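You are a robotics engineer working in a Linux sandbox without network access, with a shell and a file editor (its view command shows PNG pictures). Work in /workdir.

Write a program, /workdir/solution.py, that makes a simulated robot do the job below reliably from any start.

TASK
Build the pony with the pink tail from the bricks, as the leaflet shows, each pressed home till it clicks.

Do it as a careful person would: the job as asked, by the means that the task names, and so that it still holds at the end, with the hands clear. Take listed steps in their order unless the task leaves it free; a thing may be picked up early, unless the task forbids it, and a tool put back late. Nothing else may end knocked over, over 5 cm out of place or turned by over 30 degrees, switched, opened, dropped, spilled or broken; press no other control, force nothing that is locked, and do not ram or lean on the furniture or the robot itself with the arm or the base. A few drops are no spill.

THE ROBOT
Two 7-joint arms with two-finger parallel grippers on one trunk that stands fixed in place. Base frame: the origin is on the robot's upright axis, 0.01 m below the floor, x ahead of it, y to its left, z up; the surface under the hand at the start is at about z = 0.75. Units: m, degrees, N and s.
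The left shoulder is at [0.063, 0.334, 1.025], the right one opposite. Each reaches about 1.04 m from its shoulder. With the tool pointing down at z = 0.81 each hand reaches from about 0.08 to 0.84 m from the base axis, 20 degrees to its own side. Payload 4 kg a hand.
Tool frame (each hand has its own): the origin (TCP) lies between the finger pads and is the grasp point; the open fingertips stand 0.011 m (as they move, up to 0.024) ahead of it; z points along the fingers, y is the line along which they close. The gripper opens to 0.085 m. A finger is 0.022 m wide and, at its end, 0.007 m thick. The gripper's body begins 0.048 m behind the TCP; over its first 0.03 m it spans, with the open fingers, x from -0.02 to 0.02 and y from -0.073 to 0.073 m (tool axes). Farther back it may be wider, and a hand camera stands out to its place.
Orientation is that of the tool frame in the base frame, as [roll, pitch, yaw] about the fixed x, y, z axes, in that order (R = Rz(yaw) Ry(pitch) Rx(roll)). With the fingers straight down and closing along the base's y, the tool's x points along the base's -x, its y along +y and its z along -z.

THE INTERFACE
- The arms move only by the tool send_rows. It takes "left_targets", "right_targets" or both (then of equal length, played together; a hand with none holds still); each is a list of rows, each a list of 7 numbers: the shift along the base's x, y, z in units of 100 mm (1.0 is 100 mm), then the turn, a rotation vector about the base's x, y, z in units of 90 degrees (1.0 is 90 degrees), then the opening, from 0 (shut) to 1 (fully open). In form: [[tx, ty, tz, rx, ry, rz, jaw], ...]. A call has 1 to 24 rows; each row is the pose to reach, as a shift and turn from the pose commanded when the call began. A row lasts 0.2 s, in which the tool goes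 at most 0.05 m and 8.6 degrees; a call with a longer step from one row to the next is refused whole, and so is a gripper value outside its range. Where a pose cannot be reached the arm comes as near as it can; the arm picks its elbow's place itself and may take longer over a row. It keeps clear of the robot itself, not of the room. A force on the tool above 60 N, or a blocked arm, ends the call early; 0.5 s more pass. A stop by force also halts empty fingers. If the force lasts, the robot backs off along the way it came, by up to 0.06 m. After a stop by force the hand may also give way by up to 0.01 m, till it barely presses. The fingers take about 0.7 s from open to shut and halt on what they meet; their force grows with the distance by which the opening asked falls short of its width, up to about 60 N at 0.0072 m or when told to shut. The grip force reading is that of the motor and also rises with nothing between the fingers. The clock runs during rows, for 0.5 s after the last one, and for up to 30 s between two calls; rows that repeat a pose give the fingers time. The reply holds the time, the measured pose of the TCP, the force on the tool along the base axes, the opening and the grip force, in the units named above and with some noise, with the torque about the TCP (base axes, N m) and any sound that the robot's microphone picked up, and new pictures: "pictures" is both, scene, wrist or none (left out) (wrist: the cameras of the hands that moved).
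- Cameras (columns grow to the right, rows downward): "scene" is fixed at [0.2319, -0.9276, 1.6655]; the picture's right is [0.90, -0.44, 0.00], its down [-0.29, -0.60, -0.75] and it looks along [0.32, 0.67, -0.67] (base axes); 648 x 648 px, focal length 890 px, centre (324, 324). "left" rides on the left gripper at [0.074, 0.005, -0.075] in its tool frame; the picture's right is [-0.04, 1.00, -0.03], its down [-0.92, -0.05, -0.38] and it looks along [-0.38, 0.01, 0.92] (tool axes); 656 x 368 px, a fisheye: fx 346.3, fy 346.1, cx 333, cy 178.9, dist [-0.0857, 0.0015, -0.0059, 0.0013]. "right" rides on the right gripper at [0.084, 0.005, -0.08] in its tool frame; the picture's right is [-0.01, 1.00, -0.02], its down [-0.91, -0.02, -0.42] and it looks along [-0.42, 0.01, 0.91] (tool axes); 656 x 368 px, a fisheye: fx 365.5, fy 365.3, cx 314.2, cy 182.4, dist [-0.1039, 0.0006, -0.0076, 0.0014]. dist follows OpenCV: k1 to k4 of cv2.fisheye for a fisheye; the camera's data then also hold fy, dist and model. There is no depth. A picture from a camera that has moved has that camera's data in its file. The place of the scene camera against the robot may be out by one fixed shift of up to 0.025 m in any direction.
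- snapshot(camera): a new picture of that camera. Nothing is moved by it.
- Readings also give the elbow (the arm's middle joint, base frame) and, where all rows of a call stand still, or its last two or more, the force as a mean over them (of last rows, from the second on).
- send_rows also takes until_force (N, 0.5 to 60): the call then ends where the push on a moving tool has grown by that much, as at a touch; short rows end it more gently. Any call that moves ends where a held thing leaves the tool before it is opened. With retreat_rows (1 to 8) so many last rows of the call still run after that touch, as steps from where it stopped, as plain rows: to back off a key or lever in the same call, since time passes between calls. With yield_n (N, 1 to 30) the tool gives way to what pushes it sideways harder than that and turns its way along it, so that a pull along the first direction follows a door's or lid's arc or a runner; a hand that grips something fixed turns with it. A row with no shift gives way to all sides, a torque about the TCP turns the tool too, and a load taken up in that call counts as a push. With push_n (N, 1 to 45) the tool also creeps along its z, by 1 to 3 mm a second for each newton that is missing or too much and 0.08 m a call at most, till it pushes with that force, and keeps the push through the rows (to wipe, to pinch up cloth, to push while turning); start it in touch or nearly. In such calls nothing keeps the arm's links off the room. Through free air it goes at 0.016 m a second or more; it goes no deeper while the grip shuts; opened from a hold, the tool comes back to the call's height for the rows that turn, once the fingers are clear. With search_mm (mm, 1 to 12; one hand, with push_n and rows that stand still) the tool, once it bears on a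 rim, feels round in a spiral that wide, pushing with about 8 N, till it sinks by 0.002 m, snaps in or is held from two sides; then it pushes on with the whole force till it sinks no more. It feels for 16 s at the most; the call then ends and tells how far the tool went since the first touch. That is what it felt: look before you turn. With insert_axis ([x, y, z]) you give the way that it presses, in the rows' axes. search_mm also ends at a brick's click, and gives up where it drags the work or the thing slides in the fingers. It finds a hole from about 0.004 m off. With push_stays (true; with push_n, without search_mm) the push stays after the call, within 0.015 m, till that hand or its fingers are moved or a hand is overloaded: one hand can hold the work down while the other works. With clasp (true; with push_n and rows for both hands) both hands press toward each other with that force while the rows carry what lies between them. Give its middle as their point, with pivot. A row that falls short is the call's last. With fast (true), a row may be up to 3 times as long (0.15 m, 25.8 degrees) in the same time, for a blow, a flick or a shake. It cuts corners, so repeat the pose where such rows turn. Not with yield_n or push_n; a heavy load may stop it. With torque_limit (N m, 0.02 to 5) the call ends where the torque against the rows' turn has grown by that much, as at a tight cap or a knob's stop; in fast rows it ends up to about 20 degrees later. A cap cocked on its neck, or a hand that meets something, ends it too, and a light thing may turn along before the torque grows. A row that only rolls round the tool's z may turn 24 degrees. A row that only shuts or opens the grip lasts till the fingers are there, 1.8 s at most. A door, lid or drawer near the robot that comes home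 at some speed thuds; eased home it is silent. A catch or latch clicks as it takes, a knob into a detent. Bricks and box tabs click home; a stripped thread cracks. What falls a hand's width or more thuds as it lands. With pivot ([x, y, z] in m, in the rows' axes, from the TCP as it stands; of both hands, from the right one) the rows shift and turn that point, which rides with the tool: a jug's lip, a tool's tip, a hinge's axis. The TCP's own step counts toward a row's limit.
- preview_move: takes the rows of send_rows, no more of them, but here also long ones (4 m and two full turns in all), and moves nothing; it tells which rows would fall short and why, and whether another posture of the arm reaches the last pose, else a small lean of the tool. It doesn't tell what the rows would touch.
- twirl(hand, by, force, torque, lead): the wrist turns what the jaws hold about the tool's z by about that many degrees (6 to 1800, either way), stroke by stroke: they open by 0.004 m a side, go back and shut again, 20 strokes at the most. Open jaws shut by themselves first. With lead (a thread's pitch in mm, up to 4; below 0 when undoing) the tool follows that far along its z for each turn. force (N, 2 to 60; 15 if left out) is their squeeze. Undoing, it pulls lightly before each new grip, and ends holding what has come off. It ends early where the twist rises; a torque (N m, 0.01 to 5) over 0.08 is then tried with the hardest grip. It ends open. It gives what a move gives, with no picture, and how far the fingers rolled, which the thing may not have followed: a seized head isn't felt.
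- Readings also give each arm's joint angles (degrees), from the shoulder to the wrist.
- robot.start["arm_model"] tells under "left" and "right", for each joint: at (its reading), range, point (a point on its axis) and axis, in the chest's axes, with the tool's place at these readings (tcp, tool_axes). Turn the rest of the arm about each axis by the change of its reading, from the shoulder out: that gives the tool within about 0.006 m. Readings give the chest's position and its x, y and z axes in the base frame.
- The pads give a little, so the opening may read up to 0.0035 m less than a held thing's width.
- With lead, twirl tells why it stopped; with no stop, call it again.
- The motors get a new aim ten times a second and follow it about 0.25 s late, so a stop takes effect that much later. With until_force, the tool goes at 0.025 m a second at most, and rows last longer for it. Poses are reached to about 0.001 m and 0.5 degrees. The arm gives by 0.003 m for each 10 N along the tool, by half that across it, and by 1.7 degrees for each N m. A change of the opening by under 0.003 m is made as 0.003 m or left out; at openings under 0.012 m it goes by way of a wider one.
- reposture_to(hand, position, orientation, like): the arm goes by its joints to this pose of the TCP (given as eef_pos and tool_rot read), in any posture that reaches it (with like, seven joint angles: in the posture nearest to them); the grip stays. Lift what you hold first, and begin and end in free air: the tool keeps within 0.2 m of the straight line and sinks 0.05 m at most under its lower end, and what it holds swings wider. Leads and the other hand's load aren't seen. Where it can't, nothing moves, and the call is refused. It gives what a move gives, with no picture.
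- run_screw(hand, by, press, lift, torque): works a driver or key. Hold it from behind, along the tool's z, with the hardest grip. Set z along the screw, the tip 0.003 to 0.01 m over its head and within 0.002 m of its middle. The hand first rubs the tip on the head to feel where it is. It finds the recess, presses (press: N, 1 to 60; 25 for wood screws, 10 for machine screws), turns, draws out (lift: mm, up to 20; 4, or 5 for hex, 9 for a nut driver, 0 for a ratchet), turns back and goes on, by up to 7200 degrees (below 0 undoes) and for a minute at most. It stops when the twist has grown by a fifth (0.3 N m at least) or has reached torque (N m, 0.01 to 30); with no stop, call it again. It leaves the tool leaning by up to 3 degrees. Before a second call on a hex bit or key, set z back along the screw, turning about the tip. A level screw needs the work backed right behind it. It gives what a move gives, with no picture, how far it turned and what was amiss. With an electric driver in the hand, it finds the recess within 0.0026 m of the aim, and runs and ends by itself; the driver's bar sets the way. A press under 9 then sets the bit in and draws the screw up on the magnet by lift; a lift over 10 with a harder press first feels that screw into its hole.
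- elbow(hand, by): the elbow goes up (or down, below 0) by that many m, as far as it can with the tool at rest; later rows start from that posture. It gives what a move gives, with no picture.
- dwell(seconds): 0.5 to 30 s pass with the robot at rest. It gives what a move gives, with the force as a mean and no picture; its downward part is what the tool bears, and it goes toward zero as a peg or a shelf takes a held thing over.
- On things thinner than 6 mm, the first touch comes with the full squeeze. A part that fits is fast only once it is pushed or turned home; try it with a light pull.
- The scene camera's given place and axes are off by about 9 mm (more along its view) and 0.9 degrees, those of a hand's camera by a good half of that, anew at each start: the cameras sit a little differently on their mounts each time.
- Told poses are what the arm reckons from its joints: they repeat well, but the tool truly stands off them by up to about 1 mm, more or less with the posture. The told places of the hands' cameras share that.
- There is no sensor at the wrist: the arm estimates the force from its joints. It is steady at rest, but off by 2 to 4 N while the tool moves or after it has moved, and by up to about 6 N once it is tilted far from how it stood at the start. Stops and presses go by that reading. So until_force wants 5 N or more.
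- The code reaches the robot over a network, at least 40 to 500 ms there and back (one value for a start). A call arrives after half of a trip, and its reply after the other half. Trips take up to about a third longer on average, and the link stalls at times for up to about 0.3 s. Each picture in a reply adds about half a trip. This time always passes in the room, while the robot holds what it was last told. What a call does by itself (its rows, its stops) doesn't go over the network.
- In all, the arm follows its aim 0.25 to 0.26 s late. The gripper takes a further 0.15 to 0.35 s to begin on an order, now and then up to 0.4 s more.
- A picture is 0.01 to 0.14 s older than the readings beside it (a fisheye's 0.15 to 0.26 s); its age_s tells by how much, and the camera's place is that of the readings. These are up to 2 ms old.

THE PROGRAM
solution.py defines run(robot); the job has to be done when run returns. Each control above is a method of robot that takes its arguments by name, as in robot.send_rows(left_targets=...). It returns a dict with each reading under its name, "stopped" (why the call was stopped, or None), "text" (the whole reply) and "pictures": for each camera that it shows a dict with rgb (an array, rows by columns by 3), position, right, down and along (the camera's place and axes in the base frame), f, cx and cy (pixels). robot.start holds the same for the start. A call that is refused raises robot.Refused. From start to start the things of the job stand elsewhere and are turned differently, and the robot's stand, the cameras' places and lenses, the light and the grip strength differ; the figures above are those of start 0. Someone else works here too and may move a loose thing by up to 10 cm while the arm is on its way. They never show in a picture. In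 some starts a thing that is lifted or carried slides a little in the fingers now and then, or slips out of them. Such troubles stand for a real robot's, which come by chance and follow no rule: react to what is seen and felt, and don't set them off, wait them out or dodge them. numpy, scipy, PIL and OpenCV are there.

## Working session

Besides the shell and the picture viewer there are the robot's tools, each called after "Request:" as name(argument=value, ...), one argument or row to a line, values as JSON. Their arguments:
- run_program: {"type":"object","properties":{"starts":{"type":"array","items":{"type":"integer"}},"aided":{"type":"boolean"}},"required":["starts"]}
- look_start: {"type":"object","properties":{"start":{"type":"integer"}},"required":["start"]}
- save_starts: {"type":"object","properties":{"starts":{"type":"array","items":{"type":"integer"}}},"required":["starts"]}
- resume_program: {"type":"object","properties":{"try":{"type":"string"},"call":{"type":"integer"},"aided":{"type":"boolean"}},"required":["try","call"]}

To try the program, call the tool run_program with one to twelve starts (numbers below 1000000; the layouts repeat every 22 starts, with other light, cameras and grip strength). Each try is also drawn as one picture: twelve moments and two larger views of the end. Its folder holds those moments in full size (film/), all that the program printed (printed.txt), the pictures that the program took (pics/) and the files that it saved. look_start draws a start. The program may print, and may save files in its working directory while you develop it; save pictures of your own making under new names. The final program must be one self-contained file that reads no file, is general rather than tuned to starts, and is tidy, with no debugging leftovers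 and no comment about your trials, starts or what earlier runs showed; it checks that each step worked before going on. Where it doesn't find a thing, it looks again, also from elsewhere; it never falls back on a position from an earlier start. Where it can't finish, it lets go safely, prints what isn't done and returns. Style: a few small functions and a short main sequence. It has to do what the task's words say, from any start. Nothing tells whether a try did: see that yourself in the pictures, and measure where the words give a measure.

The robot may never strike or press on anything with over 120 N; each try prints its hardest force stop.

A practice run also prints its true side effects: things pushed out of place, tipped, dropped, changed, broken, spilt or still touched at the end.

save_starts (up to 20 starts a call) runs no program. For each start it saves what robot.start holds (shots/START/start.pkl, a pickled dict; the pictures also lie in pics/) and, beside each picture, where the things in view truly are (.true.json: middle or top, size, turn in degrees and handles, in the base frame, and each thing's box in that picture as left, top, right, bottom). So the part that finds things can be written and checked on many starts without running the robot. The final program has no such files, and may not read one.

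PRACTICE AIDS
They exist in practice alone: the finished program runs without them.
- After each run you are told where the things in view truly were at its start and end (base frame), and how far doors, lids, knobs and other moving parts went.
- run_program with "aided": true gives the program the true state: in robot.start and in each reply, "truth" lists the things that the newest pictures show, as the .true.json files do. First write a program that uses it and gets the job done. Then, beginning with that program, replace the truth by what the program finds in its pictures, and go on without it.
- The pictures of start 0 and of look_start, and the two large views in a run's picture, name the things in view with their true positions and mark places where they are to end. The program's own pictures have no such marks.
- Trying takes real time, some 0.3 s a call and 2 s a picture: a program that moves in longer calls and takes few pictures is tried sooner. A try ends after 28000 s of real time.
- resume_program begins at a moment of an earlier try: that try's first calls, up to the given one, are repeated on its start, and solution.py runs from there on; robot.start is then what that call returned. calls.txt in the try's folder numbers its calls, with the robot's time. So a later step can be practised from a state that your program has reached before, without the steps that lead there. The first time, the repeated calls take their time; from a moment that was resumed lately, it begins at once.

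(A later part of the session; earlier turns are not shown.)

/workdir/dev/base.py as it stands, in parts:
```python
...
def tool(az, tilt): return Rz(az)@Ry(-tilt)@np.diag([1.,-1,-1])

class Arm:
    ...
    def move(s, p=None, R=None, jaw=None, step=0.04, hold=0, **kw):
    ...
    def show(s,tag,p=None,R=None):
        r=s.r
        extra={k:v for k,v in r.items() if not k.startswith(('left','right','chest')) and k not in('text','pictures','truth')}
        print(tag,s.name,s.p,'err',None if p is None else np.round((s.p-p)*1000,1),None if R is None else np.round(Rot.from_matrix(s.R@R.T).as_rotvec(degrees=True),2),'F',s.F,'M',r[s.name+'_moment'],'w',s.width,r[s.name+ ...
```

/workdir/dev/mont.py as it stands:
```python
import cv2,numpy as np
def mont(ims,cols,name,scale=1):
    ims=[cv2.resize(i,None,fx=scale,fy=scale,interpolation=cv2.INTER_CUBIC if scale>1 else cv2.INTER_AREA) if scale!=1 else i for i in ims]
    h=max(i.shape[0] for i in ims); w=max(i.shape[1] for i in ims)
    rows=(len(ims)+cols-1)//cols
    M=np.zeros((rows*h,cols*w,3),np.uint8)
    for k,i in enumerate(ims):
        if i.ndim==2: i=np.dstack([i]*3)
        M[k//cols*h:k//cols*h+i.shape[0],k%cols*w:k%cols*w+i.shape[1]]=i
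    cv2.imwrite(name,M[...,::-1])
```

```bash
cd /workdir
cat > dev/vis0.py <<'EOF'
import numpy as np, cv2, pickle, time, sys
from scipy.spatial.transform import Rotation as Rot
from scipy.optimize import least_squares
sys.path.insert(0,'dev')
from mont import mont
def pose(p=(0,0,0), yaw=0., rotvec=None):
    T=np.eye(4); T[:3,3]=p
    T[:3,:3]=Rot.from_rotvec([0,0,np.radians(yaw)] if rotvec is None else rotvec).as_matrix(); return T
def apply(T,P): return np.asarray(P)@T[:3,:3].T+T[:3,3]
def nudge(x): return pose(x[:3],rotvec=x[3:6])
class View:
    def __init__(s,pic,fix=np.eye(4)):
        s.pic=pic; s.rgb=pic['rgb'].astype(np.float32)
        s.told=np.eye(4); s.told[:3]=np.column_stack([pic[k] for k in('right','down','along','position')])
        s.T=s.told@fix
    def project(s,P,T=None):
        T=s.T if T is None else T
        q=(P-T[:3,3])@T[:3,:3]; r=np.hypot(q[...,0],q[...,1])+1e-12; a=np.arctan2(r,q[...,2])
        k=a*np.polyval([*s.pic['dist'][::-1],1],a*a)/r
        return q[...,:2]*k[...,None]*[s.pic['f'],s.pic['fy']]+[s.pic['cx'],s.pic['cy']]
    def rays(s,uv):
        d=(np.asarray(uv)-[s.pic['cx'],s.pic['cy']])/[s.pic['f'],s.pic['fy']]; r=np.linalg.norm(d,axis=-1)+1e-12
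        A=np.linspace(0,1.4,300); a=np.interp(r,A*np.polyval([*s.pic['dist'][::-1],1],A*A),A)
        return np.concatenate([d*(np.sin(a)/r)[...,None],np.cos(a)[...,None]],-1)@s.T[:3,:3].T
    def on_level(s,uv,z):
        d=s.rays(uv); return s.T[:3,3]+d*((z-s.T[2,3])/d[...,2])[...,None]
    def sample(s,P,img=None):
        return cv2.remap(s.rgb if img is None else img,s.project(P).astype(np.float32),None,cv2.INTER_CUBIC)
def grid(nx,ny,z): return np.array([[(i-(nx-1)/2)*.016,(j-(ny-1)/2)*.016,z] for i in range(nx) for j in range(ny)])
RES=0.0004; DISC=0.003
ANG=np.linspace(0,2*np.pi,24,endpoint=False); RING=np.column_stack([np.cos(ANG),np.sin(ANG),0*ANG])
def disc_map(view,T,lo,hi,z,img):
    X,Y=np.meshgrid(np.arange(lo[0],hi[0],RES),np.arange(lo[1],hi[1],RES))
    I=cv2.GaussianBlur(view.sample(apply(T,np.dstack([X,Y,0*X+z])),img),(0,0),0.8)
    gy,gx=np.gradient(I); m=np.hypot(gx,gy)+0.01
    y,x=np.mgrid[-10:11,-10:11]; r=np.hypot(x,y)+1e-9; k=np.exp(-(r-DISC/RES)**2/1.0); k/=k.sum()
    return cv2.filter2D(gx/m,-1,k*x/r)+cv2.filter2D(gy/m,-1,k*y/r),I
def discs(view,T,S,ch,reach=0.005):
    img=np.log(view.rgb[...,ch]+8)
    lo=S.min(0)[:2]-0.012; M,I=disc_map(view,T,lo,S.max(0)[:2]+0.012,S[0,2],img)
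    out=[];n=int(reach/RES)
    for k,s in enumerate(S):
        i,j=np.round((s[:2]-lo)/RES).astype(int); w=M[j-n:j+n+1,i-n:i+n+1]
        b,a=np.unravel_index(w.argmax(),w.shape)
        if w.max()<0.5: continue
        c=np.array([lo[0]+(i-n+a)*RES,lo[1]+(j-n+b)*RES,s[2]])
        rr=np.linspace(0.0018,0.0042,17)
        for it in range(2):
            pr=view.sample(apply(T,c+RING[:,None]*rr[None,:,None]),view.rgb[...,ch].copy())
            g=np.maximum(np.diff(pr,axis=1),1e-6)**3; e=g@((rr[1:]+rr[:-1])/2)/g.sum(1)
            A=np.column_stack([RING[:,:2],np.ones(24)]); wt=np.ones(24)
            for _ in range(3):
                x=np.linalg.lstsq(A*wt[:,None],e*wt,rcond=None)[0]; wt=1/np.sqrt(1+((A@x-e)/0.00015)**2)
            c[:2]+=x[:2]
        out.append((k,view.project(apply(T,c)),w.max(),x[2]))
    return out,M,I
BASE=grid(10,6,0.0106)
def base_guess(v,z):
    I=cv2.GaussianBlur(v.rgb,(0,0),1.2)+5; m=((I[...,1]>1.3*I[...,0])&(I[...,1]>1.15*I[...,2])).astype(np.uint8)
    c=max(cv2.findContours(m,cv2.RETR_EXTERNAL,cv2.CHAIN_APPROX_NONE)[0],key=cv2.contourArea)[:,0]
    for it in range(2):
        (x,y),(w,h),a=cv2.minAreaRect(v.on_level(c,z+.005)[:,:2].astype(np.float32))
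        if it==0: z=v.T[2,3]-(v.T[2,3]-z-.005)*0.256/(w+h)-.005
    if w<h: a+=90
    return pose([x,y,z],a%180-180)
if __name__=='__main__':
    P,T=pickle.load(open('runs/004_start4/pics.pkl','rb'))
    ims=[]; fixes={}
    for hand in ('left','right'):
        obs=[]
        for k,p in enumerate([p for p in P if p['hand']==hand]):
            if k not in(2,4,5,6,7): continue
            v=View(p); B=base_guess(v,0.745); o,M,I=discs(v,B,BASE,1)
            print(hand,k,np.round(B[:3,3],4),len(o),np.round(np.percentile([a[2] for a in o],[0,10,50]),2),np.median([a[3] for a in o]))
            obs.append((v,BASE[[a[0] for a in o]],np.array([a[1] for a in o])))
        for sel in ([0,1,2,3,4],[0,1,4],[1,2,3],[0,1,3]):
          for intr in (0,1):
            def res(x):
                r=[]
                for v,S,uv in [obs[i] for i in sel]:
                    q=v.project(apply(pose(x[6:9],x[9]),S),v.told@nudge(x))
                    if intr: c=np.array([v.pic['cx'],v.pic['cy']]); q=(q-c)*(1+x[10])+c+x[11:13]
                    r.append((q-uv).ravel())
                return np.concatenate(r)
            f=least_squares(res,[0]*6+[*B[:3,3],-85]+[0]*3*intr,loss='soft_l1',f_scale=0.5,x_scale='jac')
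            print(sel,np.round(f.x[:3]*1000,2),np.round(np.degrees(f.x[3:6]),2),np.round(f.x[6:],4),'rms',round(np.std(f.fun),3))
            fixes.setdefault(hand,nudge(f.x))
        for v,S,uv in obs:
            g=least_squares(lambda x:(v.project(apply(pose(f.x[6:9],f.x[9])@nudge(x),S),v.told@fixes[hand])-uv).ravel(),np.zeros(6),x_scale='jac')
            print('   single',np.round(g.x[:3]*1000,2),np.round(np.degrees(g.x[3:]),2),round(np.std(g.fun),3))
    pickle.dump(fixes,open('dev/fix4.pkl','wb'))
EOF
time python3 dev/vis0.py
```

```text
left 2 [0.7184 0.0376 0.7422] 60 [0.53 0.59 0.71] 0.002637139012497439
left 4 [0.7191 0.0385 0.7445] 60 [0.77 0.84 0.89] 0.0028681077348485266
left 5 [0.7173 0.0391 0.7441] 60 [0.86 0.89 0.91] 0.002765666819012829
left 6 [0.7195 0.0375 0.745 ] 60 [0.81 0.87 0.91] 0.00287190488338552
left 7 [0.7167 0.0366 0.7443] 60 [0.85 0.87 0.89] 0.002785147103003956
[0, 1, 2, 3, 4] [0.17 0.94 6.24] [0.47 0.04 0.57] [ 7.18800e-01  3.71000e-02  7.38200e-01 -8.55797e+01] rms 0.239
[0, 1, 2, 3, 4] [0.06 1.02 4.86] [0.29 0.05 0.58] [ 7.18800e-01  3.71000e-02  7.38100e-01 -8.55913e+01  7.40000e-03
 -6.22000e-02  1.07870e+00] rms 0.224
[0, 1, 4] [2.01 1.69 7.55] [ 0.56 -0.36 -0.32] [ 7.18700e-01  3.74000e-02  7.36900e-01 -8.47065e+01] rms 0.255
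[0, 1, 4] [1.86 1.73 6.32] [ 0.15 -0.62 -0.32] [ 7.18700e-01  3.74000e-02  7.36900e-01 -8.47239e+01  6.00000e-03
 -1.67460e+00  2.27090e+00] rms 0.242
[1, 2, 3] [0.77 0.57 6.38] [ 0.36 -0.1   0.26] [ 7.1880e-01  3.7000e-02  7.3790e-01 -8.5259e+01] rms 0.107
[1, 2, 3] [0.75 0.66 6.06] [ 0.34 -0.1   0.25] [ 7.18800e-01  3.70000e-02  7.37900e-01 -8.52484e+01  1.70000e-03
 -3.96000e-02  2.68600e-01] rms 0.107
[0, 1, 3] [-1.3   1.59 -9.59] [ 0.52 -0.15 -0.45] [ 7.21000e-01  3.91000e-02  7.53900e-01 -8.45865e+01] rms 0.26
[0, 1, 3] [ -1.77   1.78 -13.36] [ 0.17 -0.39 -0.52] [ 7.21300e-01  3.94000e-02  7.56300e-01 -8.45275e+01  7.30000e-03
 -1.48140e+00  2.08000e+00] rms 0.24
   single [  2.14  -2.46 -16.69] [ 0.71 -1.35 -1.07] 0.345
   single [  2.03  -2.68 -18.15] [-0.11  0.09 -1.04] 0.109
   single [  2.09  -2.72 -18.29] [ 0.18 -0.17 -1.07] 0.098
   single [  2.09  -2.72 -18.26] [ 0.09 -0.24 -1.02] 0.09
   single [  1.92  -2.65 -18.18] [ 0.11 -0.02 -1.08] 0.093
right 2 [0.7158 0.0332 0.7345] 60 [0.72 0.77 0.82] 0.0026457343179493767
right 4 [0.7233 0.0345 0.7337] 60 [0.83 0.89 0.91] 0.002847427625694828
right 5 [0.7207 0.0333 0.7339] 60 [0.86 0.88 0.9 ] 0.002808025681695326
right 6 [0.7147 0.0327 0.7343] 60 [0.83 0.87 0.91] 0.002892292487574221
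right 7 [0.7153 0.034  0.7335] 60 [0.84 0.86 0.89] 0.002806930443598854
[0, 1, 2, 3, 4] [-4.56 -3.33 -5.66] [ 0.01  0.14 -0.46] [ 7.18700e-01  3.71000e-02  7.38300e-01 -8.51605e+01] rms 0.162
[0, 1, 2, 3, 4] [-4.57 -3.32 -5.72] [ 0.14  0.42 -0.46] [ 7.18700e-01  3.71000e-02  7.38300e-01 -8.51522e+01  2.00000e-04
  1.67350e+00 -7.56000e-01] rms 0.16
[0, 1, 4] [-4.41 -3.41 -5.54] [ 0.01  0.11 -0.48] [ 7.18700e-01  3.71000e-02  7.38200e-01 -8.51349e+01] rms 0.141
[0, 1, 4] [-3.91 -3.5  -6.91] [-0.01 -0.01 -0.67] [ 7.18700e-01  3.72000e-02  7.39000e-01 -8.49351e+01  3.00000e-03
  3.44000e-02  3.08500e-01] rms 0.139
[1, 2, 3] [-4.87 -3.71 -5.91] [-0.1   0.23 -0.08] [ 7.18800e-01  3.70000e-02  7.38500e-01 -8.55417e+01] rms 0.138
[1, 2, 3] [-4.91 -3.56 -6.59] [ 0.01  0.54 -0.09] [ 7.18800e-01  3.70000e-02  7.38500e-01 -8.55255e+01  3.50000e-03
  1.79120e+00 -3.33400e-01] rms 0.135
[0, 1, 3] [-5.36 -3.29  0.05] [ 0.02  0.12 -0.56] [ 7.18000e-01  3.78000e-02  7.32600e-01 -8.50539e+01] rms 0.139
[0, 1, 3] [-5.13 -3.27 -1.32] [ 0.08  0.2  -0.56] [ 7.18100e-01  3.77000e-02  7.33600e-01 -8.50586e+01  1.50000e-03
  6.22500e-01 -2.91300e-01] rms 0.138
   single [0.72 0.6  4.89] [ 0.05 -0.13 -0.09] 0.165
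   single [0.65 0.57 4.58] [ 0.23  0.01 -0.12] 0.124
   single [0.53 0.51 4.88] [ 0.09  0.01 -0.12] 0.095
   single [0.67 0.56 4.61] [ 0.02 -0.05 -0.1 ] 0.111
   single [0.5  0.41 4.87] [-0.02  0.03 -0.08] 0.106
real	0m1.466s
user	0m1.441s
sys	0m0.128s
```

```bash
cd /workdir && cat > dev/hand0.py <<'EOF'
import pickle,numpy as np,cv2,sys,itertools
sys.path.insert(0,'dev')
from mont import mont
from scipy.spatial.transform import Rotation as Rot
C=[];best=[]
for s in range(40):
    d=pickle.load(open(f'shots/{s}/start.pkl','rb'))
    for h in('left','right'):
        R=Rot.from_euler('xyz',d[h+'_tool_rot'],degrees=True).as_matrix(); p=np.array(d[h+'_eef_pos']); c=d['pictures'][h]
        a=R.T@c['along']
        C.append([*(R.T@(c['position']-p)),np.degrees(np.arctan2(-a[0],a[2])),c['f'],c['cx'],c['cy']])
        sc=d['pictures']['scene']; q=p+[0,0,0.1]-sc['position']; uv=np.array([q@sc['right'],q@sc['down']])/(q@sc['along'])*sc['f']+324
        if uv.min()>70 and uv.max()<580: best.append((abs(q[1])/np.linalg.norm(q),s,h))
print(np.round(np.min(C,0),3),np.round(np.max(C,0),3))
ims=[]
for _,s,h in sorted(best)[::-1][:3]:
    d=pickle.load(open(f'shots/{s}/start.pkl','rb')); sc=d['pictures']['scene']
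    R=Rot.from_euler('xyz',d[h+'_tool_rot'],degrees=True).as_matrix(); p=np.array(d[h+'_eef_pos']); cam=R.T@(d['pictures'][h]['position']-p)
    def pr(P):
        q=np.asarray(P)@R.T+p-sc['position']; return np.stack([q@sc['right'],q@sc['down']],-1)/(q@sc['along'])[...,None]*sc['f']+324
    c=pr([0,0,-0.1]); k=3; M=np.array([[k,0,320-k*c[0]],[0,k,380-k*c[1]]])
    I=cv2.warpAffine((255*(sc['rgb']/255)**0.6).astype(np.uint8),M,(640,760),flags=cv2.INTER_CUBIC)
    for x in np.arange(-0.1,0.121,0.02):
        for z in np.arange(-0.2,0.021,0.02):
            u=pr([x,0,z])*k+M[:,2]; cv2.circle(I,tuple(u.astype(int)),2,(255,0,0) if abs(x)<1e-6 or abs(z)<1e-6 or abs(z+.1)<1e-6 else (255,255,0),-1)
    cv2.circle(I,tuple((pr(cam)*k+M[:,2]).astype(int)),4,(0,255,0),-1)
    for y in(-.046,.046): cv2.circle(I,tuple((pr([0,y,.011])*k+M[:,2]).astype(int)),4,(0,255,255),-1)
    ims.append(I)
mont(ims,3,'v/a.png')
EOF
python3 dev/hand0.py
```

```text
[ 7.5000e-02 -6.0000e-03 -8.2000e-02  2.0414e+01  3.1860e+02  3.0830e+02
  1.7300e+02] [ 8.7000e-02  7.0000e-03 -7.1000e-02  3.0564e+01  3.7160e+02  3.4770e+02
  1.9370e+02]
```

View /workdir/v/a.png

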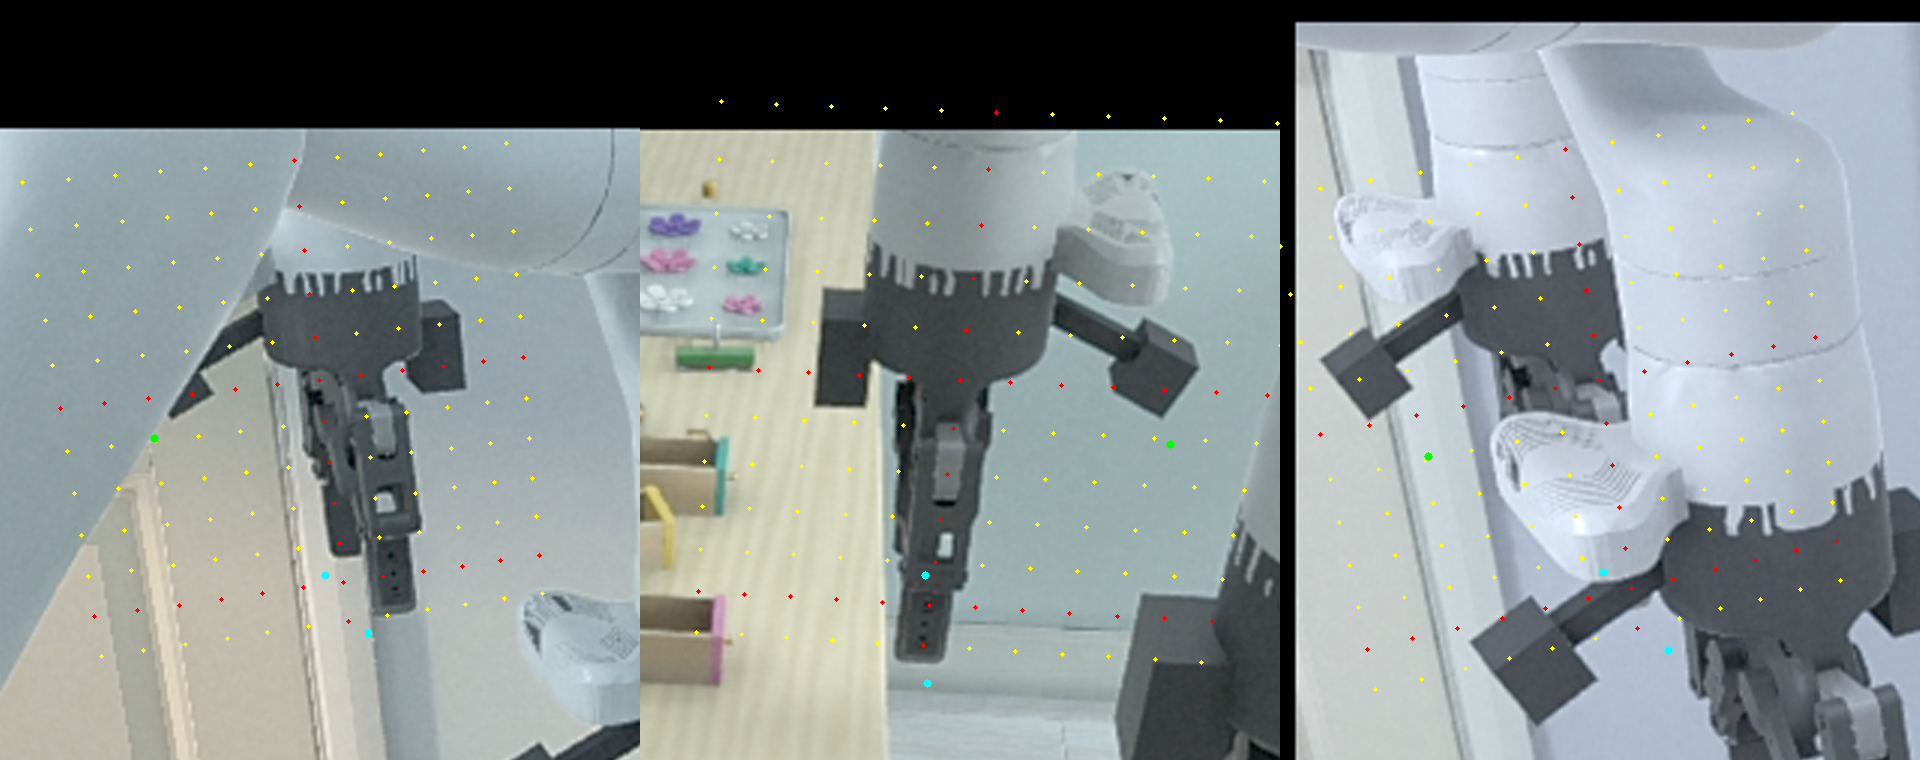

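```bash
cd /workdir
cat dev/base.py > solution.py; cat >> solution.py <<'EOF'
def run(robot):
    L, Rr = Arm(robot,'left'), Arm(robot,'right')
    T=robot.start['truth']
    b=[t for t in T if 'base' in t['name']][0]; c=np.array(b['centre'])
    pics=[]
    def look(a,p,R,tag,**kw):
        r=a.move(p,R,hold=3,pictures='wrist',**kw)
        q=dict(r['pictures'][a.name]); q.update(tcp=a.p.copy(),R=a.R.copy(),hand=a.name,width=a.width,tag=tag); pics.append(q)
        if np.linalg.norm(a.p-p)>0.003 or r['stopped']: a.show(tag,p,R)
    for a in (L,Rr):
        a.move([0.50,0.36*a.side,1.0],tool(0,22))
    for a in (L,Rr):
        for x,y in [(0.56,0.3),(0.75,0.29),(0.75,0.08),(0.56,0.08)]:
            look(a,np.array([x,y*a.side,0.95]),tool(0,24),'survey')
        look(a,np.array([0.72,0.15*a.side,0.95]),tool(0,58),'leaf')
        for az,t,d in [(-90,40,0.19),(-45,55,0.21),(-35,15,0.17),(0,30,0.24),(20,50,0.2)]:
            R=tool(az*a.side,t); p=c-R@(np.array([0.08,0,-0.078])+d*np.array([-0.38,0,0.925]))
            look(a,p,R,'cal')
        a.move([0.55,0.2*a.side,0.9],tool(0,35))
        n=0
        for t in T:
            q=np.array(t['centre']); d=q-[0.06,0.33*a.side,0]
            if q[1]*a.side<0 or abs(q[1]-c[1])>0.27 or 'base' in t['name'] or np.hypot(*d[:2])>0.8 or n>=4: continue
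            h=np.degrees(np.arctan2(d[1],d[0])); az=(t['yaw']-h+45)%90-45+h; R=tool(az,35); n+=1
            look(a,q+[0,0,0.01]-0.075*R[:,2],R,'close '+t['name'],jaw=0.6)
        a.move(a.p+[0,0,0.12])
        a.move([0.50,0.36*a.side,1.0],tool(0,22),jaw=1)
    pickle.dump((pics,T),open('pics.pkl','wb'))
EOF
```

```text
(no output)
```

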